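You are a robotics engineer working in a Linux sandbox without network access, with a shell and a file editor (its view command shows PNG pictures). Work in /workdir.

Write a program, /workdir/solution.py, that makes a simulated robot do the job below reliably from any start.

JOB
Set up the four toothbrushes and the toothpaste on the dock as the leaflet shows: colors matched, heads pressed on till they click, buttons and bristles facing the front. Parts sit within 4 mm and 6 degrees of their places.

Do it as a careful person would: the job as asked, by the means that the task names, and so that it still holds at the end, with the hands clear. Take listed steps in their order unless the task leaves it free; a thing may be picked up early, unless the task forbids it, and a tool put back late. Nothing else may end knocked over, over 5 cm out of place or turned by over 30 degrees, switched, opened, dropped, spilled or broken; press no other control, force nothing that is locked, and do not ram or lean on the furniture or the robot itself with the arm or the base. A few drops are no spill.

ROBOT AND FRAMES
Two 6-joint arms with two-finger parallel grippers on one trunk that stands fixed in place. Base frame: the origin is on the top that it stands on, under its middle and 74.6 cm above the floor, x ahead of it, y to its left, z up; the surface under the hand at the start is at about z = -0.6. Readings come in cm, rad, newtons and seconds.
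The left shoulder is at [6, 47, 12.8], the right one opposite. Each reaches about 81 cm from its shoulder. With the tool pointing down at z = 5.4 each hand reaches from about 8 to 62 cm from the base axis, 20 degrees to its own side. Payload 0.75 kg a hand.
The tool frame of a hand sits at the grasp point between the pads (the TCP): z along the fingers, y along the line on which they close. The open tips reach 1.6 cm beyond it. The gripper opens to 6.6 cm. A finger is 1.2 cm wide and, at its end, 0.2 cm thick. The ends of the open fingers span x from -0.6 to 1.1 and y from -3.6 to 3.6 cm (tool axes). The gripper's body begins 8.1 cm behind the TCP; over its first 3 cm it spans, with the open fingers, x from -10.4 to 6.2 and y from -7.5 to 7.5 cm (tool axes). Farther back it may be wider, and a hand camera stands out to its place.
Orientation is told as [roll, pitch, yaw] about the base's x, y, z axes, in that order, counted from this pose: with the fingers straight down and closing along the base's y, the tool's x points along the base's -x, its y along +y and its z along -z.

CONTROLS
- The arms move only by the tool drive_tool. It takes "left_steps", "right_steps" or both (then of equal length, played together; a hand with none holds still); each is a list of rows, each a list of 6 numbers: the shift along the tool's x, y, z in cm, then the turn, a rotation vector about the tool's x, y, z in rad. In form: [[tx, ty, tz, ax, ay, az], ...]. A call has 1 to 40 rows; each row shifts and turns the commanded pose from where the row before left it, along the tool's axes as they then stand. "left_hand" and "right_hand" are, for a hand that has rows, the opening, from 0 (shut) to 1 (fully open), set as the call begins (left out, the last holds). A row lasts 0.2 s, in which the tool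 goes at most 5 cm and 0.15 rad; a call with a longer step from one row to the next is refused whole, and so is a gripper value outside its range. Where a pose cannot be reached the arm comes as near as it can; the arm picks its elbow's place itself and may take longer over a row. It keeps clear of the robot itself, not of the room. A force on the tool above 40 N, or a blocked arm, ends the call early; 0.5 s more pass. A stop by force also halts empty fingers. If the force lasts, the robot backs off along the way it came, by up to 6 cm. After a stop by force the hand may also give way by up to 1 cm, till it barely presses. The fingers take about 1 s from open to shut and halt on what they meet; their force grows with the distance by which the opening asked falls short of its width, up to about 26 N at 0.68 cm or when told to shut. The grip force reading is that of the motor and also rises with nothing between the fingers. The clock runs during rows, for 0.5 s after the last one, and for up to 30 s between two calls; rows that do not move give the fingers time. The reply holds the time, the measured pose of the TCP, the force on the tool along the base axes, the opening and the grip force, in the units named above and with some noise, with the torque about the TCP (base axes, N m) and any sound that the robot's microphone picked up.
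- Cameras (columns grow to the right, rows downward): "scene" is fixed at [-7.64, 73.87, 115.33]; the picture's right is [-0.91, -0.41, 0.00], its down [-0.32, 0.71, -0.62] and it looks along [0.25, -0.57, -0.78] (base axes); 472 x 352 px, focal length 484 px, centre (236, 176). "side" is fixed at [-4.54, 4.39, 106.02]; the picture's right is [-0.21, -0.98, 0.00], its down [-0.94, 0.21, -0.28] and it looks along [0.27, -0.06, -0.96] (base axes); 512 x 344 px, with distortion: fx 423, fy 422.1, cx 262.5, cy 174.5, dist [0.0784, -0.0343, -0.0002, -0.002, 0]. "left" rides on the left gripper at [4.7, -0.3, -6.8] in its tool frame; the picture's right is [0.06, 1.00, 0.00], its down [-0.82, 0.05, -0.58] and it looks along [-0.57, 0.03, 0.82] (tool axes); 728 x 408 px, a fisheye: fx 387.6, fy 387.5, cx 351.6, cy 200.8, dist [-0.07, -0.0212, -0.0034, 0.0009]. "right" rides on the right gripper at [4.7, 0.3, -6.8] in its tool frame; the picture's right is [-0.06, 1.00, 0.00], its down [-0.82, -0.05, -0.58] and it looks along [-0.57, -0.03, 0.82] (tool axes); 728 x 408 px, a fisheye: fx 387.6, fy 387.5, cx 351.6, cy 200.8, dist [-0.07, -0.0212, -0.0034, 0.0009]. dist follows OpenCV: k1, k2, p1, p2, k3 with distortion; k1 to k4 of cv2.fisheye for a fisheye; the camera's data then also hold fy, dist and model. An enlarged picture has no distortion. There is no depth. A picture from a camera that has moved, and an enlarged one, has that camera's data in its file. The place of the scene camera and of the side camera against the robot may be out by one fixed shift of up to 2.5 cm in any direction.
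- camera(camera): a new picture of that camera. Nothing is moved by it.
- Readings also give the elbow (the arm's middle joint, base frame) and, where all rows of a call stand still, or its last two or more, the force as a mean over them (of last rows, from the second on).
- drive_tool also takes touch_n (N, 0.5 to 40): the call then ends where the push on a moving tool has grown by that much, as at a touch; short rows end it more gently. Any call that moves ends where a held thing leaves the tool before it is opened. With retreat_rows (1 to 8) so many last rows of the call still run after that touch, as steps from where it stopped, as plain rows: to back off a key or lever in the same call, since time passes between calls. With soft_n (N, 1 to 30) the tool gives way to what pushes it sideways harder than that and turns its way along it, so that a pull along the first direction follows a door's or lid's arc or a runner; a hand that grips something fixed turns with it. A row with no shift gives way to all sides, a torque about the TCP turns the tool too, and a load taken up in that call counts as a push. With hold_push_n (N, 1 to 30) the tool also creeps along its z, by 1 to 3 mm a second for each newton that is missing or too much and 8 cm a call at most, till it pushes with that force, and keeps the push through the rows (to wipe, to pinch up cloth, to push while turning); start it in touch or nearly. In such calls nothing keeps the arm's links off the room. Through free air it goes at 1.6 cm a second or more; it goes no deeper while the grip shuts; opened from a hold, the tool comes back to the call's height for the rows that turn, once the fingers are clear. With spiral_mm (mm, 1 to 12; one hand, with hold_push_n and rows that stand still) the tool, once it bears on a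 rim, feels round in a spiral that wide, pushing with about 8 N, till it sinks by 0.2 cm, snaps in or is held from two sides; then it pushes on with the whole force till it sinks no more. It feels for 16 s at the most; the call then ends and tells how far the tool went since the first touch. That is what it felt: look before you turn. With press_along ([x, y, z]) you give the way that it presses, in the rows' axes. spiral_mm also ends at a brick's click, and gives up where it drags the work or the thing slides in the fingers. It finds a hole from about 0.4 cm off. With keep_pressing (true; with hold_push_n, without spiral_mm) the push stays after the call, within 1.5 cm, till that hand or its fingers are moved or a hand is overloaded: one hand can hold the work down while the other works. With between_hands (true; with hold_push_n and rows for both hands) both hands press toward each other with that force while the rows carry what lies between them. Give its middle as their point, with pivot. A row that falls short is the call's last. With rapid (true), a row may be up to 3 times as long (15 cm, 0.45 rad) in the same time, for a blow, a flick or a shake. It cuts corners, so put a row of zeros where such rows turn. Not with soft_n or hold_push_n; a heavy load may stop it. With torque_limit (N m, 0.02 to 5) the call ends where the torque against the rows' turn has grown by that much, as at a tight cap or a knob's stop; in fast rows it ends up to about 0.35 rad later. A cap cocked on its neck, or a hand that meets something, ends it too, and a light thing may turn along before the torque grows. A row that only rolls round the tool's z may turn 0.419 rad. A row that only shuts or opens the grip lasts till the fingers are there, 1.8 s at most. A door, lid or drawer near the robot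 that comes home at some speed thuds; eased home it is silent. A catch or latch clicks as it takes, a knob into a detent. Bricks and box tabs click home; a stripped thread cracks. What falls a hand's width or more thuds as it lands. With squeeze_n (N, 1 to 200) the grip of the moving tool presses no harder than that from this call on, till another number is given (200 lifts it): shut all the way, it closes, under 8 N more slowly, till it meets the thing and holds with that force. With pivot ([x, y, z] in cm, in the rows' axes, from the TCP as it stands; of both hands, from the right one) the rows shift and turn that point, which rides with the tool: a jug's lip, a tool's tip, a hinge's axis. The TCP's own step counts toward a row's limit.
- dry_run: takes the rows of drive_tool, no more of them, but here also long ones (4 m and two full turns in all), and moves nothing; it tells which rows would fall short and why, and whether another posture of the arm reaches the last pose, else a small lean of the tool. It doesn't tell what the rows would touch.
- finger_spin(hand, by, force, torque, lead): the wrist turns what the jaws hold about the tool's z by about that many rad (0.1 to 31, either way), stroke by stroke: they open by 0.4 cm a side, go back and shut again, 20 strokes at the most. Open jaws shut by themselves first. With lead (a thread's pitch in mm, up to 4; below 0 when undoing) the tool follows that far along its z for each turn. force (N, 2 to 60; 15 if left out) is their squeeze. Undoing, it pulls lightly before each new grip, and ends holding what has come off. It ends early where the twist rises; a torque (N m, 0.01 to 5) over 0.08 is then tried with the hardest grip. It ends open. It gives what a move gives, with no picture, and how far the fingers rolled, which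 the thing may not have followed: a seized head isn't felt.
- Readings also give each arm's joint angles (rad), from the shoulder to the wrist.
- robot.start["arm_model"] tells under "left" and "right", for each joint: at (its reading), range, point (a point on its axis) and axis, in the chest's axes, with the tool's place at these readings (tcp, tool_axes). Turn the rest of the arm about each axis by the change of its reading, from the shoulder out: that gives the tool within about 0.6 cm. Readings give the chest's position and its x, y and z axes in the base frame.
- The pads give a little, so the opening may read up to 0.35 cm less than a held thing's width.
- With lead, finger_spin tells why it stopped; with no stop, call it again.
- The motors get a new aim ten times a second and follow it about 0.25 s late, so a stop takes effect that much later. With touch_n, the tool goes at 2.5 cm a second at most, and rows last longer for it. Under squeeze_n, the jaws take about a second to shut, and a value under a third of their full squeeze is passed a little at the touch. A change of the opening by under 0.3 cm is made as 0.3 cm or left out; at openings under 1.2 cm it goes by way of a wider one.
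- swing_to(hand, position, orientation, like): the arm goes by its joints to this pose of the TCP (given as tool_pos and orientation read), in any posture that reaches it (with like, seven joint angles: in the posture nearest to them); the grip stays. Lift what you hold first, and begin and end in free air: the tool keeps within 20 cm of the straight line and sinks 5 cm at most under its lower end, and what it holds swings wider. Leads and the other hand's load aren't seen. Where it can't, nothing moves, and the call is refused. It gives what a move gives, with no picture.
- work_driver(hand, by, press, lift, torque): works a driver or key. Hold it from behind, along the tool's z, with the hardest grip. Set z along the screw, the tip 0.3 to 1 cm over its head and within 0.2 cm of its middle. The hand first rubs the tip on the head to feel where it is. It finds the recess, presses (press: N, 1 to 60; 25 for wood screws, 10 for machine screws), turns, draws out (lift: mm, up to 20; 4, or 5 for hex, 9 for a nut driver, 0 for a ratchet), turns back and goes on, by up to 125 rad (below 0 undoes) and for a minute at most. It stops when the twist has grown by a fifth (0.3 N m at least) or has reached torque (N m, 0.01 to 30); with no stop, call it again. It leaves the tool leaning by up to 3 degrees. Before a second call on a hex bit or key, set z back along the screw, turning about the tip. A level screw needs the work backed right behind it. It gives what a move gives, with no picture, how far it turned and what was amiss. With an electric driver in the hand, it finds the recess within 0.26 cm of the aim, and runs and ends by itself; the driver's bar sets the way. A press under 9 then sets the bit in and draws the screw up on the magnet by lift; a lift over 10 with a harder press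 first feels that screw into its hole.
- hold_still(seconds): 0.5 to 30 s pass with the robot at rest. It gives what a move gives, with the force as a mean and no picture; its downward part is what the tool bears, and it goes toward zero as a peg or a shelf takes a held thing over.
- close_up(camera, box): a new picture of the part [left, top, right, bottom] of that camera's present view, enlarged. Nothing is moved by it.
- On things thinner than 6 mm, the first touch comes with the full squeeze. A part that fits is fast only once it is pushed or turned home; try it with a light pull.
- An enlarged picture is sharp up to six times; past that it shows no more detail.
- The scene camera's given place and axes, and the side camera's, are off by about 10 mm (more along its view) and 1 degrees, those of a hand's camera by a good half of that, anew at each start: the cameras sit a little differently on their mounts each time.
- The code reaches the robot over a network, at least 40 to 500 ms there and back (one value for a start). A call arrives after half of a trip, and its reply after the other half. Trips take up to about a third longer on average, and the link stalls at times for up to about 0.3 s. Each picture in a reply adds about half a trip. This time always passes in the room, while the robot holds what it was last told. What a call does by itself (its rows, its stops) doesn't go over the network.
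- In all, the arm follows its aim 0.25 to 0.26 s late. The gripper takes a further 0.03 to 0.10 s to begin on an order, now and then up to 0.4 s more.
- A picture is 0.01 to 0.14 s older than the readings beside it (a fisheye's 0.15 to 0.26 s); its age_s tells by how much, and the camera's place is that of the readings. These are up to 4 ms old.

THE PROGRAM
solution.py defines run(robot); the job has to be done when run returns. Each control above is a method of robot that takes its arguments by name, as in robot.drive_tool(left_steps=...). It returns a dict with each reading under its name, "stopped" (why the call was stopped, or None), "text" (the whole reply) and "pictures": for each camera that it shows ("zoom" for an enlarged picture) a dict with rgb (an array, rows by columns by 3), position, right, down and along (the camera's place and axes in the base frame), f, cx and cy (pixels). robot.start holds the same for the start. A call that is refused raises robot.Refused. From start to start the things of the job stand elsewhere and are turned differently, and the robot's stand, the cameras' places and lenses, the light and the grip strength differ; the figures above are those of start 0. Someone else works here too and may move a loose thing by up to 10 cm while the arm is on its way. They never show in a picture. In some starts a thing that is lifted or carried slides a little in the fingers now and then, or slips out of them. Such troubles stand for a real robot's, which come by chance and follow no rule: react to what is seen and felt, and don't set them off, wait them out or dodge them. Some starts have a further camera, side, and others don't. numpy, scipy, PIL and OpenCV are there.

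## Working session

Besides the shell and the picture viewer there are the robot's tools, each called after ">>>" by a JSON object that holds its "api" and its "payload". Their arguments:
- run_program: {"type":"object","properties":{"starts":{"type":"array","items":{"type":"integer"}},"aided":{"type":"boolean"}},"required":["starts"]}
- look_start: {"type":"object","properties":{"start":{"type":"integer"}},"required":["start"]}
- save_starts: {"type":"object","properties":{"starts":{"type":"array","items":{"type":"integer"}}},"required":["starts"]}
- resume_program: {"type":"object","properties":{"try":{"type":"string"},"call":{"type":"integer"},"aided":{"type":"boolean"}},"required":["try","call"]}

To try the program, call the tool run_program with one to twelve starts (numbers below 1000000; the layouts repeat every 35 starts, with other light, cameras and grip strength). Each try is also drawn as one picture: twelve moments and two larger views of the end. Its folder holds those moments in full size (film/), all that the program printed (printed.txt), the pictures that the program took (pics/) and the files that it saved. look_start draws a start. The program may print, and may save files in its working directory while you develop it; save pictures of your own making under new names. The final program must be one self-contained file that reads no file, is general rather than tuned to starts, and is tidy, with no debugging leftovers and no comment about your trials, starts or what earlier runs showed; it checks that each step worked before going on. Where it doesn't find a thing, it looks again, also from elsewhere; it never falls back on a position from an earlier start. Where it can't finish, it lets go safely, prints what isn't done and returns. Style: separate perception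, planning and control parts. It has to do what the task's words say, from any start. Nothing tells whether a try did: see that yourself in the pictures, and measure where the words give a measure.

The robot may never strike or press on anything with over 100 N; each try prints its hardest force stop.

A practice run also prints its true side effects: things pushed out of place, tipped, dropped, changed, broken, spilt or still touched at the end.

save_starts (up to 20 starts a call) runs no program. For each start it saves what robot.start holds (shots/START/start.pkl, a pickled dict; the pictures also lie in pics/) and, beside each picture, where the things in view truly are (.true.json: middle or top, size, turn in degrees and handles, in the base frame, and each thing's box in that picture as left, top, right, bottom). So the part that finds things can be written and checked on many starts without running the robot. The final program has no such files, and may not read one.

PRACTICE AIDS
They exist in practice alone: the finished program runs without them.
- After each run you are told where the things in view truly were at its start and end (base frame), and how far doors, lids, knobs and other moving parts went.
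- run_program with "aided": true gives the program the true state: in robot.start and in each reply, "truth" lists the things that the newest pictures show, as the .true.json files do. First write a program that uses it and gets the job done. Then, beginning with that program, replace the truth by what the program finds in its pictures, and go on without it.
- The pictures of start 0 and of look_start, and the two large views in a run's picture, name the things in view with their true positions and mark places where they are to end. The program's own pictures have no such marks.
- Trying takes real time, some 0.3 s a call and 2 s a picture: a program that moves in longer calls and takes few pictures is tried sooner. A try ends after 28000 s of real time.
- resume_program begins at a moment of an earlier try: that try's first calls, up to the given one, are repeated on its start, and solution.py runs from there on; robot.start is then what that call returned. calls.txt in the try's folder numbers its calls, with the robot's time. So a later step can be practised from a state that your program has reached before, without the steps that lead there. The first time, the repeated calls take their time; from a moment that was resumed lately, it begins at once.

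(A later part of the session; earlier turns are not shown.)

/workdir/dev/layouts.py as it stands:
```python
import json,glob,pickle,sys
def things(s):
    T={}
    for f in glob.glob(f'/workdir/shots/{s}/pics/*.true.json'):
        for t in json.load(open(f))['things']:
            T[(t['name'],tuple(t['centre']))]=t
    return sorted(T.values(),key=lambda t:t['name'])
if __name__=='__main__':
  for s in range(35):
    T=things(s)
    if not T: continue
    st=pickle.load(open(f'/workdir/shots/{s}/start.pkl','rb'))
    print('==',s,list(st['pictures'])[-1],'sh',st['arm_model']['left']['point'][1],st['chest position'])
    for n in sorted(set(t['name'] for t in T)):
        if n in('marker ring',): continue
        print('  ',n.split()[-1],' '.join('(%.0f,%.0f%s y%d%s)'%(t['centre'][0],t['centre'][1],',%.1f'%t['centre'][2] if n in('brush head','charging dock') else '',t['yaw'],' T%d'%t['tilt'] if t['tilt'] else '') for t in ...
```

```bash
cd /workdir && cat src/*.py
```

```text
"""Set up the toothbrush station: handles, rings, heads, covers and toothpaste, in the leaflet's order.

The file has five parts: geometry and models, perception, planning, control and the job itself.
Lengths are in cm, angles in rad.  A pose is a 4x4 matrix.  A part's frame has its origin in the
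middle of its foot, z up its axis and -y toward its front (button, bristles, the dock's FRONT).
"""
import cv2
import numpy as np
from scipy.optimize import least_squares
from scipy.spatial.transform import Rotation

cv2.setNumThreads(1)
DEG = np.pi / 180


# ======================================================================================
# Geometry
# ======================================================================================

def turn(axis, angle):
    """Pose(s) turned about the x (0), y (1) or z (2) axis."""
    angle = np.asarray(angle, float)
    pose = np.zeros(angle.shape + (4, 4))
    i, j = (axis + 1) % 3, (axis + 2) % 3
    pose[..., axis, axis] = pose[..., 3, 3] = 1
    pose[..., i, i] = pose[..., j, j] = np.cos(angle)
    pose[..., j, i] = np.sin(angle)
    pose[..., i, j] = -pose[..., j, i]
    return pose


def shift(offset):
    """Pose(s) shifted by the offset."""
    offset = np.asarray(offset, float)
    pose = np.tile(np.eye(4), offset.shape[:-1] + (1, 1))
    pose[..., :3, 3] = offset
    return pose


def up(height):
    return shift([0, 0, height])


def inverse(pose):
    return np.linalg.inv(pose)


def apply(pose, points):
    """Points (n x 3) carried by a pose or by a stack of poses."""
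    return points @ np.swapaxes(pose[..., :3, :3], -1, -2) + pose[..., None, :3, 3]


def from_twist(twist):
    """Pose from a shift and a rotation vector."""
    pose = shift(twist[:3])
    pose[:3, :3] = Rotation.from_rotvec(twist[3:]).as_matrix()
    return pose


def to_twist(pose):
    return np.concatenate([pose[..., :3, 3], Rotation.from_matrix(pose[..., :3, :3]).as_rotvec()], -1)


def adjoint(pose):
    """Matrix that takes a small twist from the pose's own frame to the outer frame."""
    rotation = pose[:3, :3]
    return np.block([[rotation, np.cross(pose[:3, 3], rotation.T).T], [np.zeros((3, 3)), rotation]])


def spread(pose, frame, shifts, turns):
    """Covariance, in the frame of `pose`, of independent shifts and turns along the axes of `frame`."""
    root = adjoint(inverse(pose) @ frame) * np.r_[np.broadcast_to(shifts, 3), np.broadcast_to(turns, 3)]
    return root @ root.T


def norm(vectors):
    return np.sqrt(np.einsum('...i,...i', vectors, vectors))


def unit(vectors):
    return vectors / (norm(vectors)[..., None] + 1e-12)


def wrap(angle):
    return (angle + np.pi) % (2 * np.pi) - np.pi


def yaw_of(pose):
    return np.arctan2(pose[1, 0] - pose[0, 1], pose[0, 0] + pose[1, 1])


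def tilt_of(pose):
    return np.arccos(np.clip(pose[2, 2], -1, 1))
# Joint angles are kept in the right arm's sense; MIRROR turns an arm's readings into that.
SIDES = ('left', 'right')
MIRROR = {'left': np.array([-1, 1, 1, -1, 1, -1]), 'right': np.ones(6)}
JOINT_LOW = np.array([-3.054, -1.815, 0.035, -3.054, -1.832, -3.054])
JOINT_HIGH = np.array([3.054, 1.221, 3.106, 3.054, 2.199, 3.054])
UPPER_ARM, FOREARM, HAND_LENGTH = np.array([5.955, 0, 30.0]), 30.0, 19.97
FULL_OPENING = 6.6
DOWN = turn(1, np.pi)


def link_frames(shoulder, q):
    """Poses of the elbow, the wrist and the tool for joint angles (... x 6)."""
    elbow = shift(shoulder) @ turn(2, q[..., 0]) @ turn(1, q[..., 1]) @ shift(UPPER_ARM)
    wrist = elbow @ turn(1, q[..., 2] - np.pi / 2) @ shift([FOREARM, 0, 0]) @ turn(0, q[..., 3])
    tool = wrist @ turn(1, q[..., 4]) @ turn(0, q[..., 5]) @ (turn(1, np.pi / 2) @ up(HAND_LENGTH))
    return elbow, wrist, tool


def joint_angles(shoulder, tool, bend):
    """Joint angles for tool poses, with the wrist bent the way of `bend` (1 or -1); nan if out of reach."""
    wrist = tool[..., :3, 3] - HAND_LENGTH * tool[..., :3, 2] - shoulder
    upper, crook, span = norm(UPPER_ARM), np.arctan2(UPPER_ARM[0], UPPER_ARM[2]), norm(wrist)
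    span = np.where((span > 5) & (span < upper + FOREARM), span, np.nan)
    q0 = np.arctan2(wrist[..., 1], wrist[..., 0])
    q1 = (np.arccos(wrist[..., 2] / span) - crook
          - np.arccos((upper ** 2 + span ** 2 - FOREARM ** 2) / (2 * upper * span)))
    q2 = np.arccos((span ** 2 - upper ** 2 - FOREARM ** 2) / (2 * upper * FOREARM)) + crook
    rest = turn(1, np.pi / 2 - q1 - q2) @ turn(2, -q0) @ tool @ turn(1, -np.pi / 2)
    return np.stack([q0, q1, q2, np.arctan2(bend * rest[..., 1, 0], -bend * rest[..., 2, 0]),
                     bend * np.arccos(np.clip(rest[..., 0, 0], -1, 1)),
                     np.arctan2(bend * rest[..., 0, 1], bend * rest[..., 0, 2])], -1)
# ======================================================================================
# Models of the things
# ======================================================================================

class Shape:
    """The look of a thing: solids that hide and cast outlines, and fixed edges such as rims."""

    def __init__(self):
        self.cones = np.zeros((0, 6))     # x, y, z0, r0, z1, r1
        self.boxes = np.zeros((0, 2, 3))  # low corner, high corner
        self.flanks = np.zeros((0, 6))    # x, y, z, r, dr/dz, weight
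        self.marks = np.zeros((0, 7))     # point, tangent, weight

    def lathe(self, profile, step, weight=1.0, at=(0, 0)):
        """Add a solid of revolution, given as (z, r) pairs."""
        for (z0, r0), (z1, r1) in zip(profile, profile[1:]):
            self.cones = np.vstack([self.cones, [*at, z0, r0, z1, r1]])
            count = round((z1 - z0) / step)
            slope = (r1 - r0) / (z1 - z0)
            for z in z0 + (np.arange(count) + 0.5) * (z1 - z0) / max(count, 1):
                self.flanks = np.vstack([self.flanks, [*at, z, r0 + slope * (z - z0), slope, weight]])
        return self

    def box(self, low, high):
        self.boxes = np.concatenate([self.boxes, [[low, high]]])
        return self

    def loop(self, points, weight=1.0):
        """Add a smooth closed edge through the points."""
        tangents = unit(np.roll(points, -1, 0) - np.roll(points, 1, 0))
        self.marks = np.vstack([self.marks, np.c_[points, tangents, np.full(len(points), weight)]])
        return self

    def rim(self, z, r, count, weight=1.0, at=(0, 0)):
        angles = (np.arange(count) + 0.5) * 2 * np.pi / count
        return self.loop(np.c_[at[0] + r * np.cos(angles), at[1] + r * np.sin(angles), np.full(count, z)], weight)

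    def line(self, corners, step, weight=1.0):
        """Add straight edges from corner to corner."""
        corners = np.array(corners, float)
        for a, b in zip(corners, corners[1:]):
            count = max(1, round(norm(b - a) / step))
            for share in (np.arange(count) + 0.5) / count:
                self.marks = np.vstack([self.marks, [*(a + share * (b - a)), *unit(b - a), weight]])
        return self

    def edges(self, eye):
        """All edge samples (point, tangent, weight) for an eye in the shape's frame, hidden or not."""
        x, y, z, r, slope, weight = self.flanks.T
        toward = np.arctan2(eye[1] - y, eye[0] - x)
        cosine = (r + slope * (eye[2] - z)) / (np.hypot(eye[0] - x, eye[1] - y) + 1e-9)
        samples = [self.marks]
        for side in (1, -1):
            angle = toward + side * np.arccos(np.clip(cosine, -1, 1))
            c, s = np.cos(angle), np.sin(angle)
            samples.append(np.stack([x + r * c, y + r * s, z, slope * c, slope * s, np.ones_like(z),
                                     weight * (np.abs(cosine) < 0.95)], 1))
        return np.vstack(samples)

    def outline(self, eye):
        """The edge samples that the shape itself does not hide."""
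        samples = self.edges(eye)
        return samples[(samples[:, 6] > 0) & ~self.hides(eye, samples[:, :3], -0.015)]

    def hides(self, eye, points, margin):
        """Which points lie behind the solids, grown by the margin."""
        ray = eye - points + 1e-9
        hidden = np.zeros(len(points), bool)
        if len(self.cones):
            x, y, z0, r0, z1, r1 = self.cones.T
            slope = (r1 - r0) / (z1 - z0)
            (px, py, pz), (dx, dy, dz) = points.T[..., None], ray.T[..., None]
            ta, tb = (z0 - margin - pz) / dz, (z1 + margin - pz) / dz
            first, last = np.maximum(np.minimum(ta, tb), 0), np.minimum(np.maximum(ta, tb), 1)
            radius, growth = r0 + margin + slope * (pz - z0), slope * dz
            a = dx * dx + dy * dy - growth * growth
            b = (px - x) * dx + (py - y) * dy - radius * growth
            c = (px - x) ** 2 + (py - y) ** 2 - radius * radius
            for t in (first, last, np.clip(-b / (a + 1e-12), first, last)):
                hidden |= ((first < last) & ((a * t + 2 * b) * t + c < 0)).any(1)
        for low, high in self.boxes:
            ta, tb = (low - margin - points) / ray, (high + margin - points) / ray
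            hidden |= np.maximum(np.minimum(ta, tb).max(1), 0) < np.minimum(np.maximum(ta, tb).min(1), 1)
        return hidden
# ======================================================================================
# Perception
# ======================================================================================

class View:
    """An undistorted picture with its camera's pose; `free` marks the pixels that the fingers leave."""

    def __init__(self, picture, pose):
        self.rgb = cv2.GaussianBlur(np.ascontiguousarray(picture['rgb'], np.uint8), (0, 0), 0.8)
        self.f = picture['f']
        self.centre = np.array([picture['cx'], picture['cy']]) - 0.5
        self.size = np.array(self.rgb.shape[1::-1])
        self.free = np.ones(self.rgb.shape[:2], np.uint8)
        self.place(pose)

    def place(self, pose):
        self.pose, self.back, self.eye = pose, inverse(pose), pose[:3, 3]

    def project(self, points):
        local = points @ self.back[:3, :3].T + self.back[:3, 3]
        return local[..., :2] / np.maximum(local[..., 2:], 1e-3) * self.f + self.centre

    def shows(self, points):
        pixels = self.project(points)
        inside = ((pixels > 3) & (pixels < self.size - 4)).all(-1)
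        cells = np.where(inside[..., None], pixels + 0.5, 0).astype(int)
        return inside & (self.free[cells[..., 1], cells[..., 0]] > 0)

    def edges_across(self, pixels, normals, reach, keep=5):
        """Offsets and strengths (0 to 1) of the clearest edges on a line across each pixel."""
        across = np.arange(-reach - 2, reach + 3)[None, :, None] * normals[:, None] + pixels[:, None]
        along = normals[:, None, ::-1] * [1, -1]
        lines = [cv2.remap(self.rgb, (across + side * along).astype(np.float32), None, cv2.INTER_LINEAR,
                           borderMode=cv2.BORDER_REPLICATE).astype(np.float32) for side in (-3, -1, 1, 3)]
        mean = sum(lines) / 4
        rise = norm(mean[:, 2:] - mean[:, :-2])
        askew = norm(lines[3] - lines[0])[:, 2:-2] / 3
        before, here, after = rise[:, :-2], rise[:, 1:-1], rise[:, 2:]
        contrast = np.maximum(here - askew, 0) / (mean[:, 2:-2].mean(2) + 60)
        strength = np.where((here > before) & (here >= after), contrast ** 2 / (contrast ** 2 + 0.03 ** 2), 0)
        offset = np.arange(-reach, reach + 1) + 0.5 * (after - before) / np.maximum(2 * here - before - after, 1e-3)
        best = np.argsort(strength * (np.abs(np.arange(-reach, reach + 1)) * 0.3 / reach - 1), 1)[:, :keep]
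        strength = np.take_along_axis(strength, best, 1)
        return np.where(strength > 0, np.take_along_axis(offset, best, 1), 0).astype(np.float32), strength
class Fit:
    """Where a shape was found: pose, its covariance, the share of its edges that were seen (score),
    and the share that could be seen at all (shown)."""

    def __init__(self, pose, cov, score, shown):
        self.pose, self.cov, self.score, self.shown = pose, cov, score, shown


def visible_edges(view, shape, pose, others):
    """Edge samples of a shape that a view can show, and the share that they are of its outline."""
    samples = shape.outline(apply(inverse(pose), view.eye[None])[0])
    points = apply(pose, samples[:, :3])
    seen = view.shows(points)
    for other_shape, other_pose in others:
        back = inverse(other_pose)
        seen[seen] = ~other_shape.hides(apply(back, view.eye[None])[0], apply(back, points[seen]), 0.05)
    return samples[seen], samples[seen, 6].sum() / (samples[:, 6].sum() + 1e-9)


def edge_motion(view, pose, samples):
    """Pixels and picture normals of edge samples, and how a twist of the pose moves them along these."""
    relative = view.back @ pose
    points = apply(relative, samples[:, :3])
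    tangents = samples[:, 3:6] @ relative[:3, :3].T
    flat = points[:, :2] / points[:, 2:]
    along = unit(tangents[:, :2] - flat * tangents[:, 2:])
    normals = np.stack([-along[:, 1], along[:, 0]], 1)
    pull = (np.c_[normals, -(normals * flat).sum(1)] * view.f / points[:, 2:]) @ relative[:3, :3]
    return flat * view.f + view.centre, normals, np.c_[pull, np.cross(samples[:, :3], pull)]


def align(motion, offsets, strengths, weights, pull, starts, width):
    """Slide edge samples onto picture edges from several starts; return the best step and its information.

    Steps are in units of the prior's deviations, and `pull` is where the prior's middle lies."""
    trust = 60 / max(weights.sum(), 40)
    squares = (motion[:, :, None] * motion[:, None, :]).reshape(len(motion), -1)
    steps = starts
    for sigma in np.geomspace(max(width, 1.5), 1.2, 9 if width > 3 else 4):
        gaps = offsets - (steps @ motion.T).astype(np.float32)[..., None]
        shares = strengths * np.exp(gaps * gaps * np.float32(-0.5 / sigma ** 2))
        match = shares.max(2)
        shares *= (weights * trust / (shares.sum(2) + 0.25))[..., None] / sigma
        information = (shares.sum(2) @ squares).reshape(-1, 6, 6) + np.eye(6)
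        steps = np.linalg.solve(information, ((shares * offsets).sum(2) @ motion + pull)[..., None])[..., 0]
    best = np.argmax(match @ weights / weights.sum() - 0.004 * ((steps - pull) ** 2).sum(1))
    return steps[best], information[best], match[best] @ weights / weights.sum()


def fit_shape(views, shape, pose, cov, others=(), tries=40):
    """Fit a shape to the edges in the views, near a pose with the given covariance.

    `others` lists (shape, pose) of things that may hide it."""
    values, vectors = np.linalg.eigh(cov)
    root = vectors * np.sqrt(np.maximum(values, 1e-12))
    scatter = np.random.default_rng(0).normal(size=(tries, 6)) * 1.2
    scatter[0] = 0
    gone = np.zeros(6)
    for scale, count in ((1, tries), (0.25, max(1, tries // 4)), (0, 1)):
        found, shown = [], 0
        for view in views:
            samples, share = visible_edges(view, shape, pose, others)
            if len(samples) >= 8:
                pixels, normals, motion = edge_motion(view, pose, samples)
                motion = motion @ root
                reach = int(np.clip(2.8 * scale * np.percentile(norm(motion), 80), 6, 110))
                found.append((motion, *view.edges_across(pixels, normals, reach), samples[:, 6]))
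                shown = max(shown, share)
        if not found:
            return Fit(pose, cov, 0.0, 0.0)
        motion, offsets, strengths, weights = (np.concatenate(column) for column in zip(*found))
        width = min(0.6 * scale * np.median(norm(motion)), 25)
        step, information, score = align(motion, offsets, strengths, weights, -gone, scale * scatter[:count], width)
        pose = pose @ from_twist(root @ step)
        gone += step
    return Fit(pose, root @ np.linalg.inv(information) @ root.T, score, shown)
```

```bash
cd /workdir && cat dev/k0.py dev/geo.py dev/g_dock.py dev/mont.py dev/cal1.py dev/cal2.py dev/build.py
```

```text
import numpy as np, cv2, pickle
from scipy.spatial.transform import Rotation as Rot
def rx(a): c,s=np.cos(a),np.sin(a); return np.array([[1,0,0],[0,c,-s],[0,s,c]])
def ry(a): c,s=np.cos(a),np.sin(a); return np.array([[c,0,s],[0,1,0],[-s,0,c]])
def rz(a): c,s=np.cos(a),np.sin(a); return np.array([[c,-s,0],[s,c,0],[0,0,1]])
def T(R=np.eye(3),p=(0,0,0)):
    M=np.eye(4);M[:3,:3]=R;M[:3,3]=p;return M
inv=np.linalg.inv
DOWN=np.diag([-1.,1,-1])
R0=np.array([[0,0,1.],[0,1,0],[-1,0,0]])
SG={'left':np.array([-1,1,1,-1,1,-1.]),'right':np.ones(6)}
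SH={'left':np.array([6,47,12.8]),'right':np.array([6,-47,12.8])}
LO=np.array([-3.054,-1.815,0.035,-3.054,-1.8326,-3.054]);HI=np.array([3.054,1.2217,3.1067,3.054,2.199,3.054])
L1=np.hypot(5.955,30);A1=np.arctan2(5.955,30)
def fk(h,q):
    A=rz(q[0]);p=SH[h]+A@ry(q[1])@[5.955,0,30]
    B=A@ry(q[1]+q[2]-np.pi/2);p=p+B[:,0]*30
    C=B@rx(q[3])@ry(q[4])@rx(q[5])
    return T(C@R0,p+C[:,0]*19.97)
def ik(h,M):
    w=M[:3,3]-M[:3,2]*19.97-SH[h]
    q0=np.arctan2(w[1],w[0]);r=np.hypot(w[0],w[1]);d=np.hypot(r,w[2])
    if d>L1+30-.5 or d<12: return []
    q1=np.arctan2(r,w[2])-np.arccos((L1**2+d*d-900)/(2*L1*d))-A1
    q2=np.pi-np.arccos((L1**2+900-d*d)/(2*L1*30))+A1
    W=(rz(q0)@ry(q1+q2-np.pi/2)).T@M[:3,:3]@R0.T
    out=[]
    for s in (1,-1):
        q=np.array([q0,q1,q2,np.arctan2(s*W[1,0],-s*W[2,0]),s*np.arccos(np.clip(W[0,0],-1,1)),np.arctan2(s*W[0,1],s*W[0,2])])
        if (q>LO+.05).all() and (q<HI-.05).all(): out.append(q)
    return out
def getq(r,h): return np.delete(np.array(r[h+'_joint angles']),2)*SG[h]
def getT(r,h): return T(Rot.from_euler('xyz',r[h+'_orientation']).as_matrix()@DOWN,r[h+'_tool_pos'])
def camT(p): return T(np.array([p['right'],p['down'],p['along']]).T,p['position'])
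def swing(robot,h,q):
    M=fk(h,q)
    return robot.swing_to(hand=h,position=M[:3,3].tolist(),orientation=Rot.from_matrix(M[:3,:3]@DOWN).as_euler('xyz').tolist(),like=np.insert(q*SG[h],2,0).tolist())
def tool(p,yaw,pitch,roll=0): return T(rz(np.radians(yaw))@ry(np.radians(pitch))@DOWN@rz(np.radians(roll)),p)
def fish(p,xy):
    xy=np.array(xy,float);r=np.hypot(*xy)+1e-9;t=np.arctan(r);k=p['dist']
    td=t*(1+k[0]*t**2+k[1]*t**4+k[2]*t**6+k[3]*t**8)
    return xy/r*td*[p['f'],p['fy']]+[p['cx'],p['cy']]
def zoom(robot,h,c,half):
    p=robot.start['pictures'][h];H,W=p['rgb'].shape[:2]
    a=fish(p,[c[0]-half,c[1]]);b=fish(p,[c[0]+half,c[1]])
    y=np.clip((a[1]+b[1])/2,8,H-8)
    box=[int(np.clip(a[0],0,W-20)),int(y-8),int(np.clip(b[0],20,W)),int(y+8)]
    return robot.close_up(camera=h,box=box)['pictures']['zoom']
def lookat(eye,at,up):
    z=np.array(at,float)-eye;z/=np.linalg.norm(z);x=np.cross(up,z);x/=np.linalg.norm(x)
    return T(np.array([x,np.cross(z,x),z]).T,eye)
if __name__=='__main__':
    import glob
    for f in sorted(glob.glob('/workdir/shots/*/start.pkl')):
        s=pickle.load(open(f,'rb'))
        o=f.split('/')[-2]
        for h in SG:
            q=getq(s,h);M=getT(s,h);p=s['pictures'][h]
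            m=inv(M)@camT(p)
            o+=' | %s e%.2f %.3f m%s f%s %s'%(np.round(M[:3,3]),np.abs(fk(h,q)-M).max(),np.abs(ik(h,M)[0]-q).max(),np.round(m[:3,3],2),p['f'],p['rgb'].shape[1])
        print(o,s['pictures']['scene']['rgb'].shape[1])
    print(m)
import sys; sys.path.insert(0,'/workdir/dev')
from lib import *
import k0,pickle
from mont import mont
np.set_printoptions(precision=3,suppress=True,linewidth=160)
def darkmask(v):
    m=(cv2.blur(v.rgb,(5,5)).max(2)<45).astype(np.uint8)
    m=cv2.morphologyEx(m,cv2.MORPH_OPEN,np.ones((25,25),np.uint8))
    v.free=1-cv2.dilate(m,np.ones((25,25),np.uint8)); return v
def draw(v,shape,pose,im=None,col=(0,255,0),others=()):
    im=v.rgb[...,::-1].copy() if im is None else im
    s,_=visible_edges(v,shape,pose,others)
    for u in v.project(apply(pose,s[:,:3])): cv2.circle(im,tuple(int(a) for a in np.round(u*8)),8,col,-1,cv2.LINE_AA,3)
    return im
def geofit(make,P,views,poses,iters=4,sig=2.5,prior=0.1):
    names=list(P);x=np.array([P[n] for n in names],float)
    for it in range(iters):
        sh=make(dict(zip(names,x)));shs=[make(dict(zip(names,x+1e-5*np.eye(len(x))[i]))) for i in range(len(x))]
        H=np.eye(len(x))/prior**2;g=np.zeros(len(x));back=[];rs=[]
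        for v,pose in zip(views,poses):
            eye=apply(inverse(pose),v.eye[None])[0];e=sh.edges(eye)
            ok=(e[:,6]>0)&~sh.hides(eye,e[:,:3],-0.015)&v.shows(apply(pose,e[:,:3]))
            px,n,J=edge_motion(v,pose,e[ok]);off,st=v.edges_across(px,n,int(3*sig+3))
            w=st*np.exp(-.5*(off/sig)**2);k=w.argmax(1);r=off[np.arange(len(k)),k];w=w.max(1)
            G=np.stack([((s.edges(eye)[ok,:3]-e[ok,:3])/1e-5*J[:,:3]).sum(1) for s in shs],1)
            A=np.linalg.inv(J.T*w@J+np.eye(6)*np.r_[1,1,1,100,100,100]);B=J.T*w@G
            H+=G.T*w@G-B.T@A@B;g+=G.T@(w*r)-B.T@A@(J.T@(w*r));back.append((A,B,J.T@(w*r)));rs.append((np.sqrt((w*r*r).sum()/w.sum()),w.mean()))
        d=np.linalg.solve(H,g);x+=d
        for i,(A,B,b) in enumerate(back): poses[i]=poses[i]@from_twist(A@(b-B@d))
        sig=max(1,sig*.75)
    print('rms,w',np.mean(rs,0));print(' '.join('%s=%.3f(%.3f)'%t for t in zip(names,x,np.sqrt(np.diag(np.linalg.inv(H))))))
    return dict(zip(names,x))
def calview(no,l):
    C=pickle.load(open('/workdir/dev/cal.pkl','rb'))[no,l['h']];h=l['h'];q=k0.getq(l['r'],h)
    v=View(l['p'],link_frames(k0.SH[h],q+C['dq'])[2]@inverse(link_frames(k0.SH[h],q)[2])@k0.camT(l['p'])@C['dm']);v.mount=C['nom']@C['dm'];v.tag=l.get('tag');v.width=l['r'][h+'_width']
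    return v
def loadviews(run,no):
    D=pickle.load(open(f'/workdir/runs/{run}_start{no}/log.pkl','rb'))
    return [calview(no,l) for l in D['log']],D['start']['truth']
from geo import *
import time
def make(p):
    s=Shape()
    for i in range(5):
        at=(p['x%d'%i],p['y']);ro,ri=(p['ro'],p['ri']) if i<4 else (p['Ro'],p['Ri']);top=4.2 if i<4 else p['top']
        s.lathe([(p['zp'],ro),(top,ro)],.9,.5,at).rim(top,ro,20,.7,at).rim(top,ri,20,1,at)
        if i<4: s.rim(p['b0'],ro+.01,16,1,at).rim(p['b1'],ro+.01,16,1,at)
    def ring(z,ins):
        R=p['R'];c=[]
        for k,(sx,sy) in enumerate([(1,1),(-1,1),(-1,-1),(1,-1)]):
            for a in np.linspace(0,np.pi/2,5)+k*np.pi/2: c.append([sx*(16-R)+(R-ins)*np.cos(a),sy*(4.5-R)+(R-ins)*np.sin(a),z])
        return c+c[:1]
    s.line(ring(p['z1'],0),1.1).line(ring(p['z0'],0),1.1,.6)
    s.box([-15.9,-2,0],[15.9,2,1.3]).box([-13.5,-4.4,0],[13.5,4.4,1.3]).box([-15.1,-3.6,0],[15.1,3.6,1.3])
    return s
P=dict(x0=-12.5,x1=-6.5,x2=-.5,x3=5.5,x4=12.2,y=0,ro=1.94,ri=1.49,Ro=2.29,Ri=1.85,top=4.2,zp=1.5,b0=1.65,b1=2.3,R=2.25,z1=1.38,z0=.25)
if __name__=='__main__':
    views=[];poses=[];meta=[]
    for no in (0,5,10,23):
        D=pickle.load(open(f'/workdir/runs/006_start{no}/log.pkl','rb'))
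        t=D['start']['truth'][0];pose=shift(np.array(t['centre'])-[0,0,2.1])@turn(2,t['yaw']*DEG)
        for l in D['log']:
            views.append(darkmask(View(l['p'],k0.camT(l['p']))));poses.append(pose);meta.append(dict(no=no,h=l['h'],cmd=l['cmd'],q=k0.getq(l['r2'],l['h']),q1=k0.getq(l['r'],l['h']),tool=k0.getT(l['r2'],l['h']),cam=k0.camT(l['p']),truth=pose,f=l['r2'][l['h']+'_force'],tq=l['r2'][l['h']+'_wrist_torque']))
        del D
    for rnd in range(3):
        sh=make(P);t0=time.time();fits=[]
        for v,m,p0 in zip(views,meta,poses):
            f=fit_shape([v],sh,p0,spread(p0,v.pose,.7,2*DEG))
            rng=np.random.default_rng(0)
            for k in range(12):
                if f.score>(.4,.55,.55)[rnd]: break
                p1=v.pose@from_twist(rng.normal(size=6)*[.5,.5,.5,.05,.05,.03])@v.back@m['truth']
                f=max(f,fit_shape([v],sh,p1,spread(p1,v.pose,.7,2*DEG)),key=lambda f:f.score)
            fits.append(f)
        sc=np.array([f.score for f in fits]);print(time.time()-t0,np.percentile(sc,[0,5,25,50,75,100]))
        poses=[f.pose for f in fits];ok=np.nonzero(sc>np.median(sc))[0]
        P=geofit(make,P,[views[i] for i in ok],[poses[i] for i in ok])
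    for m,f,v in zip(meta,fits,views): m.update(rel=v.back@f.pose,cov=f.cov,score=f.score)
    pickle.dump(meta,open('/workdir/dev/calib.pkl','wb'))
    cv2.imwrite('/workdir/view/a.png',mont([draw(views[i],sh,poses[i]) for i in (2,100,np.argsort(sc)[0],np.argsort(sc)[12])],2,.9))
import cv2,numpy as np,sys
def mont(ims,cols,scale=1,labels=None):
    ims=[cv2.resize(i,None,fx=scale,fy=scale,interpolation=cv2.INTER_CUBIC if scale>1 else cv2.INTER_AREA) for i in ims]
    h=max(i.shape[0] for i in ims);w=max(i.shape[1] for i in ims)
    rows=(len(ims)+cols-1)//cols
    o=np.zeros((rows*h,cols*w,3),np.uint8)
    for k,i in enumerate(ims):
        if i.ndim==2: i=cv2.cvtColor(i,cv2.COLOR_GRAY2BGR)
        i=i.copy()
        if labels: cv2.putText(i,str(labels[k]),(3,15),0,0.5,(0,255,255),1)
        o[k//cols*h:k//cols*h+i.shape[0],k%cols*w:k%cols*w+i.shape[1]]=i
    return o
if __name__=='__main__':
    out,cols,scale=sys.argv[1],int(sys.argv[2]),float(sys.argv[3])
    fs=sys.argv[4:]
    cv2.imwrite(out,mont([cv2.imread(f) for f in fs],cols,scale,['/'.join(f.replace('/pics','').split('/')[-2:]) for f in fs]))
from geo import *
M=pickle.load(open('calib.pkl','rb'))
def chain(h,q):
    F=[];A=shift(k0.SH[h])@turn(2,q[0]);F.append((A[:3,3],A[:3,2]))
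    A=A@turn(1,q[1]);F.append((A[:3,3],A[:3,1]));c=[(A@[2,0,24,1])[:3]]
    A=A@shift([5.955,0,30])@turn(1,q[2]-np.pi/2);F.append((A[:3,3],A[:3,1]));c.append((A@[10.5,0,0,1])[:3])
    A=A@shift([30,0,0])@turn(0,q[3]);F.append((A[:3,3],A[:3,0]));c.append((A@[-5,0,0,1])[:3])
    A=A@turn(1,q[4]);F.append((A[:3,3],A[:3,1]));c.append((A@[4.7,0,1,1])[:3])
    A=A@turn(0,q[5]);F.append((A[:3,3],A[:3,0]));c.append((A@[11,0,1.5,1])[:3])
    m=[.79,.32,.41,.115,.5]
    J=np.array([np.r_[np.cross(a,(A@[20,0,0,1])[:3]-p),a] for p,a in F]).T
    tau=np.array([sum(np.cross(c[i]-p,[0,0,-9.81*m[i]])@a for i in range(max(j-1,0),5))/100 for j,(p,a) in enumerate(F)])
    return tau,J
import sys
for no in (0,5,10,23):
  for h in ('left','right'):
    L=[m for m in M if m['no']==no and m['h']==h]
    mt=np.median([to_twist(inverse(k0.fk(h,m['q']))@m['cam']) for m in L],0);mount=from_twist(mt)
    prev=np.array([0.2,-0.7,1.7,0,1.7,0])
    for m in L:
        m['qc']=min(k0.ik(h,m['cam']@inverse(mount)) or [m['q']],key=lambda q:abs(q-m['q']).max())
        m['tau'],m['J']=chain(h,m['q']);m['dir']=np.sign(m['cmd']-prev);prev=m['cmd']
    if no==0: print('qc-q',np.std([m['qc']-m['q'] for m in L],0)*1e3,mt)
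    def res(x,mode,raw=False):
        D=L[0]['truth']@from_twist(x[:6]);mo=from_twist(x[6:12])@mount;out=[]
        for m in L:
            q=m['qc']+x[12:18]
            if mode>0: q=q+x[18:24]*m['tau']
            if mode==2 or mode==4: q=q+x[24:30]*np.tanh(m['tau']/.05)
            if mode==3: q=q+x[24:30]*m['dir']
            if mode>=4: q=q+x[30:36]*(m['qc']-[0,0,1.5,0,1.5,0])
            C=k0.fk(h,q)
            if raw:
                E=D@inverse(m['rel'])@inverse(mo);d=to_twist(inverse(C)@E);d=np.r_[C[:3,:3]@d[:3],C[:3,:3]@d[3:]]
                out.append(np.r_[np.linalg.solve(m['J'],d)*1e3,to_twist(inverse(C@mo@m['rel'])@D)*[10,10,10,1e3,1e3,1e3]])
            else:
                e=to_twist(inverse(C@mo@m['rel'])@D)
                out.append(np.linalg.solve(np.linalg.cholesky(m['cov']*.1+np.diag([.03,.03,.03,.001,.001,.001])**2),e))
        if raw: return np.array(out)
        return np.r_[np.concatenate(out),x/np.r_[[.1,.1,.1,.001,.001,.01],[1]*3,[.05]*3,[.1]*6,[.1]*6,[.03]*12]]
    for mode in range(6):
        s=least_squares(res,np.zeros(36),args=(mode,));R=res(s.x,mode,True)
        print(no,h,mode,'cost %.0f'%s.cost,np.round(R.std(0),1))
        if mode in (1,4): print('      ',np.round(s.x[6:9],2),*[np.round(s.x[i:j]*1e3).astype(int) for i,j in((9,12),(12,18),(18,24),(24,30),(30,36))])
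from geo import *
M=pickle.load(open('calib.pkl','rb'))
out={}
for no in (0,5,10,23):
  for h in SIDES:
    L=[m for m in M if m['no']==no and m['h']==h]
    q=np.array([m['q'] for m in L]);cam=np.array([m['cam'] for m in L]);rel=np.array([m['rel'] for m in L])
    W=np.array([np.linalg.inv(np.linalg.cholesky(m['cov']*.1+np.diag([.03,.03,.03,.001,.001,.001])**2)) for m in L])
    nom=inverse(link_frames(k0.SH[h],q)[2])@cam
    def res(x):
        D=L[0]['truth']@from_twist(x[:6])
        e=to_twist(inverse(link_frames(k0.SH[h],q+x[12:])[2]@nom@from_twist(x[6:12])@rel)@D)
        return np.r_[(W@e[...,None]).ravel(),x/np.r_[[.05,.05,.05,.0005,.0005,.01],[1]*3,[.05]*3,[.1]*6]]
    x=least_squares(res,np.zeros(18)).x
    out[no,h]=dict(dq=x[12:],dm=from_twist(x[6:12]),nom=from_twist(np.median(to_twist(nom),0)),dock=L[0]['truth']@from_twist(x[:6]))
    print(no,h,x[:6],to_twist(out[no,h]['nom']))
pickle.dump(out,open('cal.pkl','wb'))
import glob,sys
src='\n\n'.join(open(f).read() for f in sorted(glob.glob('/workdir/src/*.py')))
open('/workdir/dev/lib.py','w').write(src)
if 'final' in sys.argv: open('/workdir/solution.py','w').write(src)
```

View /workdir/start0/pics/000_scene.png

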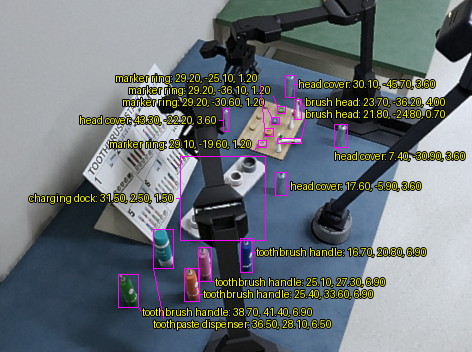

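```bash
cd /workdir && python3 dev/layouts.py 2>/dev/null | head -60; cat dev/cal3.py; cat dev/g_fing.py
```

```text
== 0 side sh [6.0, 47.0, 0.0] [-0.01, -0.01, 12.79]
   head (22,-25,0.7 y-77 T97) (24,-36,4.0 y-90)
   dock (32,2,1.5 y-102)
   cover (43,-22 y163) (30,-46 y-96) (7,-31 y-145) (18,-6 y34)
   handle (17,21 y-98) (25,27 y-61) (39,41 y-101) (25,34 y-94)
   dispenser (36,28 y-177)
== 1 side sh [6.0, 47.0, 0.0] [0.0, -0.01, 12.83]
   head (30,-18,0.7 y-32 T86) (32,-37,4.1 y-82)
   dock (34,4,1.6 y-82)
   cover (20,-7 y3) (55,-39 y-155) (53,-21 y103) (47,-44 y5)
   handle (22,34 y-112) (30,23 y-77) (33,39 y-78) (40,31 y-98)
   dispenser (38,39 y86)
== 2 side sh [6.0, 47.0, 0.0] [-0.01, -0.0, 12.8]
   head (27,-26,4.2 y-90) (25,-35,1.1 y-12 T94)
   dock (33,7,1.7 y-49)
   cover (16,-33 y-74) (36,-46 y147) (14,-20 y-153) (41,-16 y154)
   handle (19,26 y-56) (14,22 y-119) (21,32 y-120) (39,26 y-52)
   dispenser (47,30 y23)
== 4 side sh [6.0, 47.0, 0.0] [-0.0, 0.01, 12.82]
   head (24,-25,4.2 y-96) (30,-45,0.3 y134 T94)
   dock (29,1,1.7 y67)
   cover (16,-38 y-94) (48,-42 y71) (4,-16 y-83) (36,-51 y105)
   handle (19,31 y-104) (15,18 y-80) (25,28 y-126) (31,30 y-60)
   dispenser (51,25 y-87)
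== 5 side sh [6.0, 47.0, 0.0] [-0.01, -0.0, 12.78]
   head (24,-23,1.3 y152 T94) (22,-42,0.9 y-110 T100)
   dock (30,6,1.8 y13)
   cover (40,-44 y-122 T90) (16,-30 y-129) (37,-13 y-125) (48,-32 y-95)
   handle (24,34 y-76) (23,21 y-66) (51,28 y-129) (47,19 y-120)
   dispenser (30,23 y-7)
== 6 side sh [6.0, 47.0, 0.0] [0.01, -0.01, 12.8]
   head (33,-38,1.4 y170 T94) (41,-60,0.6 y-1 T94)
   dock (30,-10,1.9 y-67)
   cover (7,-30 y-158) (53,-23 y-170) (24,-56 y75) (54,-45 y-174)
   handle (11,9 y-70) (16,3 y-69) (16,13 y-96) (25,19 y-118)
   dispenser (44,-3 y-55)
== 7 side sh [6.0, 47.0, 0.0] [0.01, -0.0, 12.79]
   head (34,-30,1.4 y-154 T94) (20,-43,0.6 y140 T94)
   dock (39,1,2.0 y-108)
   cover (18,-8 y-17) (59,-25 y167) (32,-38 y138) (25,-14 y145)
   handle (34,21 y-120) (21,24 y-100) (29,34 y-110) (25,15 y-77)
   dispenser (26,-1 y-88)
== 8 side sh [6.0, 47.0, 0.0] [0.02, 0.01, 12.78]
   head (28,-18,4.3 y-80) (21,-32,0.4 y46 T94)
   dock (19,11,1.8 y109)
   cover (10,-0 y1) (40,-24 y-173) (21,-26 y-158) (33,1 y-145)
   handle (0,30 y-100) (2,19 y-40) (15,32 y-66) (7,32 y-67)
   dispenser (5,14 y-86)
== 9 side sh [6.0, 47.0, 0.0] [-0.0, -0.01, 12.79]
   head (19,-20,0.5 y-125 T98) (21,-33,3.9 y-91)
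   dock (30,7,1.4 y-88)
   cover (2,-32 y-40) (43,-19 y-144) (11,-34 y-124) (48,-36 y149)
   handle (18,33 y-115) (18,28 y-92) (25,45 y-76) (20,22 y-112)
   dispenser (40,6 y-62)
== 10 side sh [6.0, 47.0, 0.0] [-0.01, -0.0, 12.8]
   head (29,-19,0.8 y67 T94) (25,-45,0.0 y-16 T94)
   dock (38,7,1.3 y-92)
   cover (24,6 y-21) (54,-28 y23) (46,-10 y145) (8,0 y152)
   handle (26,34 y-116) (29,22 y-63) (52,41 y-117) (32,33 y-122)
   dispenser (13,14 y-3)
from geo import *
M=pickle.load(open('calib.pkl','rb'))
groups=dict(base=[.5]*3,btilt=[.01]*2,link=[.5]*3,gain=[.02]*6,sin=[.01]*12,sin2=[.005]*12,flex=[.02]*4,back=[.003]*6,scale=[.01],f=[.01],twist=[.01]*4)
def run(no,h,use):
    L=[m for m in M if m['no']==no and m['h']==h]
    q=np.array([m['q'] for m in L]);cam=np.array([m['cam'] for m in L]);rel=np.array([m['rel'] for m in L])
    cmd=np.array([m['cmd'] for m in L]);dr=np.sign(np.diff(np.vstack([[0,-.7,1.7,0,1.7,0],cmd]),axis=0))
    W=np.array([np.linalg.inv(np.linalg.cholesky(m['cov']*.15+np.diag([.03,.03,.03,.001,.001,.001])**2)) for m in L])
    el,wr,tl=link_frames(k0.SH[h],q);nom=inverse(tl)@cam
    rad=np.c_[np.cos(q[:,0]),np.sin(q[:,0]),0*q[:,0]];r=lambda p:((p-k0.SH[h])*rad).sum(1)
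    com=wr[:,:3,3]+10*tl[:,:3,2];tq=np.cross(tl[:,:3,2],[0,0,-1])
    ax5=wr[:,:3,1];ax4=wr[:,:3,0]
    tau=np.c_[(.9*r(el[:,:3,3])+.5*r(wr[:,:3,3])+.6*r(com))/80,(.5*r(wr[:,:3,3])+.6*r(com)-1.1*r(el[:,:3,3]))/35,(tq*ax4).sum(1),(tq*ax5).sum(1)]
    sig=np.r_[[.03,.03,.03,.0003,.0003,.005],[1]*3,[.05]*3,[.1]*6,sum([groups[g] for g in use],[])]
    def res(x):
        p={g:np.zeros(len(v)) for g,v in groups.items()};i=18
        for g in use: p[g]=x[i:i+len(groups[g])];i+=len(groups[g])
        D=L[0]['truth']@from_twist(x[:6])
        Q=q+x[12:18]+p['gain']*(q-[0,0,1.5,0,1.5,0])+p['sin'][:6]*np.sin(q)+p['sin'][6:]*np.cos(q)+p['sin2'][:6]*np.sin(2*q)+p['sin2'][6:]*np.cos(2*q)+p['back']*dr
        Q[:,1:5]+=p['flex']*tau;tw=p['twist']
        e=shift(k0.SH[h])@from_twist(np.r_[p['base'],p['btilt'],0])@turn(2,Q[:,0])@turn(0,tw[0])@turn(1,Q[:,1])@shift(UPPER_ARM*(1+p['scale'][0]+p['link'][0]/30))@turn(2,tw[1])
        t=e@turn(1,Q[:,2]-np.pi/2)@shift([30*(1+p['scale'][0])+p['link'][1],p['link'][2],0])@turn(0,Q[:,3])@turn(2,tw[2])@turn(1,Q[:,4])@turn(2,tw[3])@turn(0,Q[:,5])@turn(1,np.pi/2)@up(19.97)
        R=rel.copy();R[:,2,3]*=1+p['f'][0]
        e=to_twist(inverse(t@nom@from_twist(x[6:12])@R)@D)
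        return np.r_[(W@e[...,None]).ravel(),x/sig]
    s=least_squares(res,np.zeros(len(sig)),x_scale=sig);J=s.jac*sig
    return s.cost+.5*np.linalg.slogdet(J.T@J)[1],s.x
if __name__=='__main__':
  for use in [[]]+[[g] for g in groups]+[['back','flex',g] for g in groups if g not in('back','flex')]+[['back','flex','base',g] for g in groups if g not in('back','flex','base')]:
    c=[run(no,h,use)[0] for no in (0,5,10,23) for h in SIDES];print(use,np.round(c),round(sum(c)))
  for no in (0,5,10,23):
    for h in SIDES:
        x=run(no,h,['back','flex','base','gain'])[1];print(np.round(x[12:18]*1e3),np.round(x[18:24]*1e3,1),np.round(x[24:28]*1e3),np.round(x[28:31],2),np.round(x[31:]*1e3))
from geo import *
# finger edges in tool frame, camera fixed by calibration
def make(p,w):
    s=Shape()
    for sg in (1,-1):
        y=w/2+p['y']
        A=np.array([p['xf'],sg*(y+p['t']),p['z']]);B=np.array([p['xf'],sg*y,p['z']]);C=np.array([p['xb'],sg*(y+p['yb']),p['zb']])
        s.line([A+3*np.array([.275,sg*p['so'],-1]),A],.15).line([A,B,C],.05).line([C,C+3*np.array([-p['sb'],sg*p['si'],-1])],.15)
    return s
P=dict(y=0,t=.2,z=1.6,zb=1.6,yb=0,xf=.8,xb=-.2,so=.48,sb=.44,si=.1)
V=[]
for no in (0,5,10,23):
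    v,_=loadviews('006',no);V+=v[::4]
v,_=loadviews('007',0);own=[a for a in v if a.tag.startswith('own')];V+=own[:2]*8
for v in V: v.place(v.mount)
names=list(P);x=np.array(list(P.values()))
for sig in (12,10,8,6,5,4,3,3):
    A=[];b=[]
    for v in V:
        e=make(dict(zip(names,x)),v.width).marks;ok=v.shows(e[:,:3])
        px,n,J=edge_motion(v,np.eye(4),e[ok]);off,st=v.edges_across(px,n,int(3*sig+3))
        w=st**8*np.exp(-.5*(off/sig)**2);k=w.argmax(1);r=off[np.arange(len(k)),k];w=np.sqrt(w.max(1))
        G=np.stack([((make(dict(zip(names,x+1e-5*d)),v.width).marks[ok,:3]-e[ok,:3])/1e-5*J[:,:3]).sum(1) for d in np.eye(len(x))],1)
        A.append(G*w[:,None]);b.append(r*w)
    A=np.vstack(A);b=np.concatenate(b);x+=np.linalg.solve(A.T@A+np.eye(len(x))*1e3,A.T@b)
    print(b.std(),dict(zip(names,np.round(x,3).tolist())))
P=dict(zip(names,x))
for v in V[:62:4]:
    f=fit_shape([v],make(P,v.width),np.eye(4),spread(np.eye(4),np.eye(4),.2,.002));print(round(f.score,2),to_twist(f.pose))
cv2.imwrite('/workdir/view/a.png',mont([draw(v,make(P,v.width),np.eye(4)) for v in (V[0],V[20],own[0],own[2])],2,.7))
```

```bash
cd /workdir && ls runs/007_start5 runs/007_start10 runs/007_start0 && python3 dev/mont.py view/a.png 4 0.5 runs/007_start5/v{00,01,03,05,08,09,10,11,12,13,14,17}.png; python3 dev/layouts.py | tail -n +61 | grep -v '^==' | grep -E 'dock' | head -40
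```

```text
runs/007_start0:
calls.txt
film
film.png
log.pkl
pics
printed.txt
solution.py
v00_grip0.png
v01_fing0.png
v02_grip-90.png
v03_fing-90.png
v04_grip-180.png
v05_fing-180.png
v06_grip-45.png
v07_fing-45.png
v08_grip90.png
v09_fing90.png
v10_grip45.png
v11_fing45.png
v12_open4.png
v13_own4.png
v14_open1.png
v15_own1.png
v16_open0.png
v17_own0.png

runs/007_start10:
calls.txt
film
film.png
pics
printed.txt
solution.py

runs/007_start5:
calls.txt
film
film.png
log.pkl
pics
printed.txt
solution.py
v00_handle.png
v01_htop.png
v02_hbot.png
v03_paste.png
v04_dock.png
v05_button.png
v06_button.png
v07_shaft.png
v08_head.png
v09_tray.png
v10_head.png
v11_head.png
v12_cover.png
v13_headbase.png
v14_cover.png
v15_ring.png
v16_headup.png
v17_head.png
v18_dock.png
v19_socket.png
   dock (29,9,1.1 y81)
   dock (24,4,1.2 y-47)
   dock (21,4,2.0 y-42)
   dock (32,-1,1.5 y-82)
   dock (25,7,1.3 y28)
   dock (33,9,1.4 y178)
   dock (33,3,1.6 y-97)
   dock (30,18,1.8 y2)
   dock (39,-4,1.5 y-90)
   dock (36,11,1.9 y-94)
   dock (24,2,1.6 y-127)
   dock (33,-1,1.9 y-90)
   dock (37,3,1.3 y96)
   dock (37,6,1.5 y-94)
   dock (29,13,1.3 y90)
   dock (29,-2,1.5 y103)
   dock (34,1,1.7 y-101)
   dock (21,4,2.0 y-19)
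   dock (34,3,1.9 y-96)
   dock (34,16,1.7 y-78)
   dock (32,12,1.4 y-140)
   dock (35,4,1.1 y-95)
   dock (30,8,1.3 y96)[ WARN:0@0.013] global loadsave.cpp:275 findDecoder imread_('runs/007_start5/v00.png'): can't open/read file: check file path/integrity
[ WARN:0@0.013] global loadsave.cpp:275 findDecoder imread_('runs/007_start5/v01.png'): can't open/read file: check file path/integrity
[ WARN:0@0.013] global loadsave.cpp:275 findDecoder imread_('runs/007_start5/v03.png'): can't open/read file: check file path/integrity
[ WARN:0@0.013] global loadsave.cpp:275 findDecoder imread_('runs/007_start5/v05.png'): can't open/read file: check file path/integrity
[ WARN:0@0.013] global loadsave.cpp:275 findDecoder imread_('runs/007_start5/v08.png'): can't open/read file: check file path/integrity
[ WARN:0@0.013] global loadsave.cpp:275 findDecoder imread_('runs/007_start5/v09.png'): can't open/read file: check file path/integrity
[ WARN:0@0.013] global loadsave.cpp:275 findDecoder imread_('runs/007_start5/v10.png'): can't open/read file: check file path/integrity
[ WARN:0@0.013] global loadsave.cpp:275 findDecoder imread_('runs/007_start5/v11.png'): can't open/read file: check file path/integrity
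[ WARN:0@0.013] global loadsave.cpp:275 findDecoder imread_('runs/007_start5/v12.png'): can't open/read file: check file path/integrity
[ WARN:0@0.013] global loadsave.cpp:275 findDecoder imread_('runs/007_start5/v13.png'): can't open/read file: check file path/integrity
[ WARN:0@0.013] global loadsave.cpp:275 findDecoder imread_('runs/007_start5/v14.png'): can't open/read file: check file path/integrity
[ WARN:0@0.013] global loadsave.cpp:275 findDecoder imread_('runs/007_start5/v17.png'): can't open/read file: check file path/integrity
Traceback (most recent call last):
  File "/workdir/dev/mont.py", line 16, in <module>
    cv2.imwrite(out,mont([cv2.imread(f) for f in fs],cols,scale,['/'.join(f.replace('/pics','').split('/')[-2:]) for f in fs]))
                    ~~~~^^^^^^^^^^^^^^^^^^^^^^^^^^^^^^^^^^^^^^^^^^^^^^^^^^^^^^^^^^^^^^^^^^^^^^^^^^^^^^^^^^^^^^^^^^^^^^^^^^^^^^
  File "/workdir/dev/mont.py", line 3, in mont
    ims=[cv2.resize(i,None,fx=scale,fy=scale,interpolation=cv2.INTER_CUBIC if scale>1 else cv2.INTER_AREA) for i in ims]
         ~~~~~~~~~~^^^^^^^^^^^^^^^^^^^^^^^^^^^^^^^^^^^^^^^^^^^^^^^^^^^^^^^^^^^^^^^^^^^^^^^^^^^^^^^^^^^^^^^
cv2.error: OpenCV(4.12.0) /io/opencv/modules/imgproc/src/resize.cpp:4208: error: (-215:Assertion failed) !ssize.empty() in function 'resize'
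```

View /workdir/view/a.png

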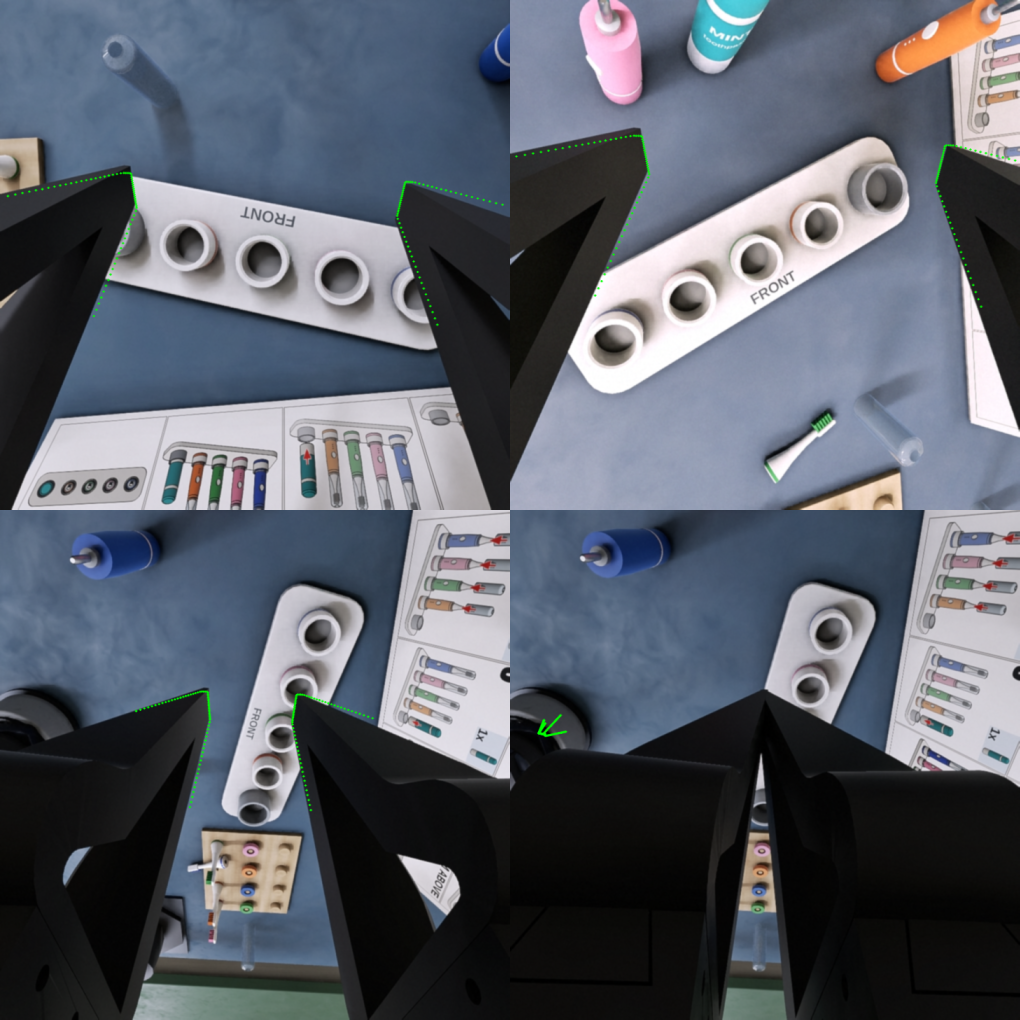

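```bash
cd /workdir && python3 dev/mont.py view/a.png 4 0.55 runs/007_start5/v{00,01,03,05,08,09,10,11,12,13,14,17}_*.png
```

```text
(no output)
```

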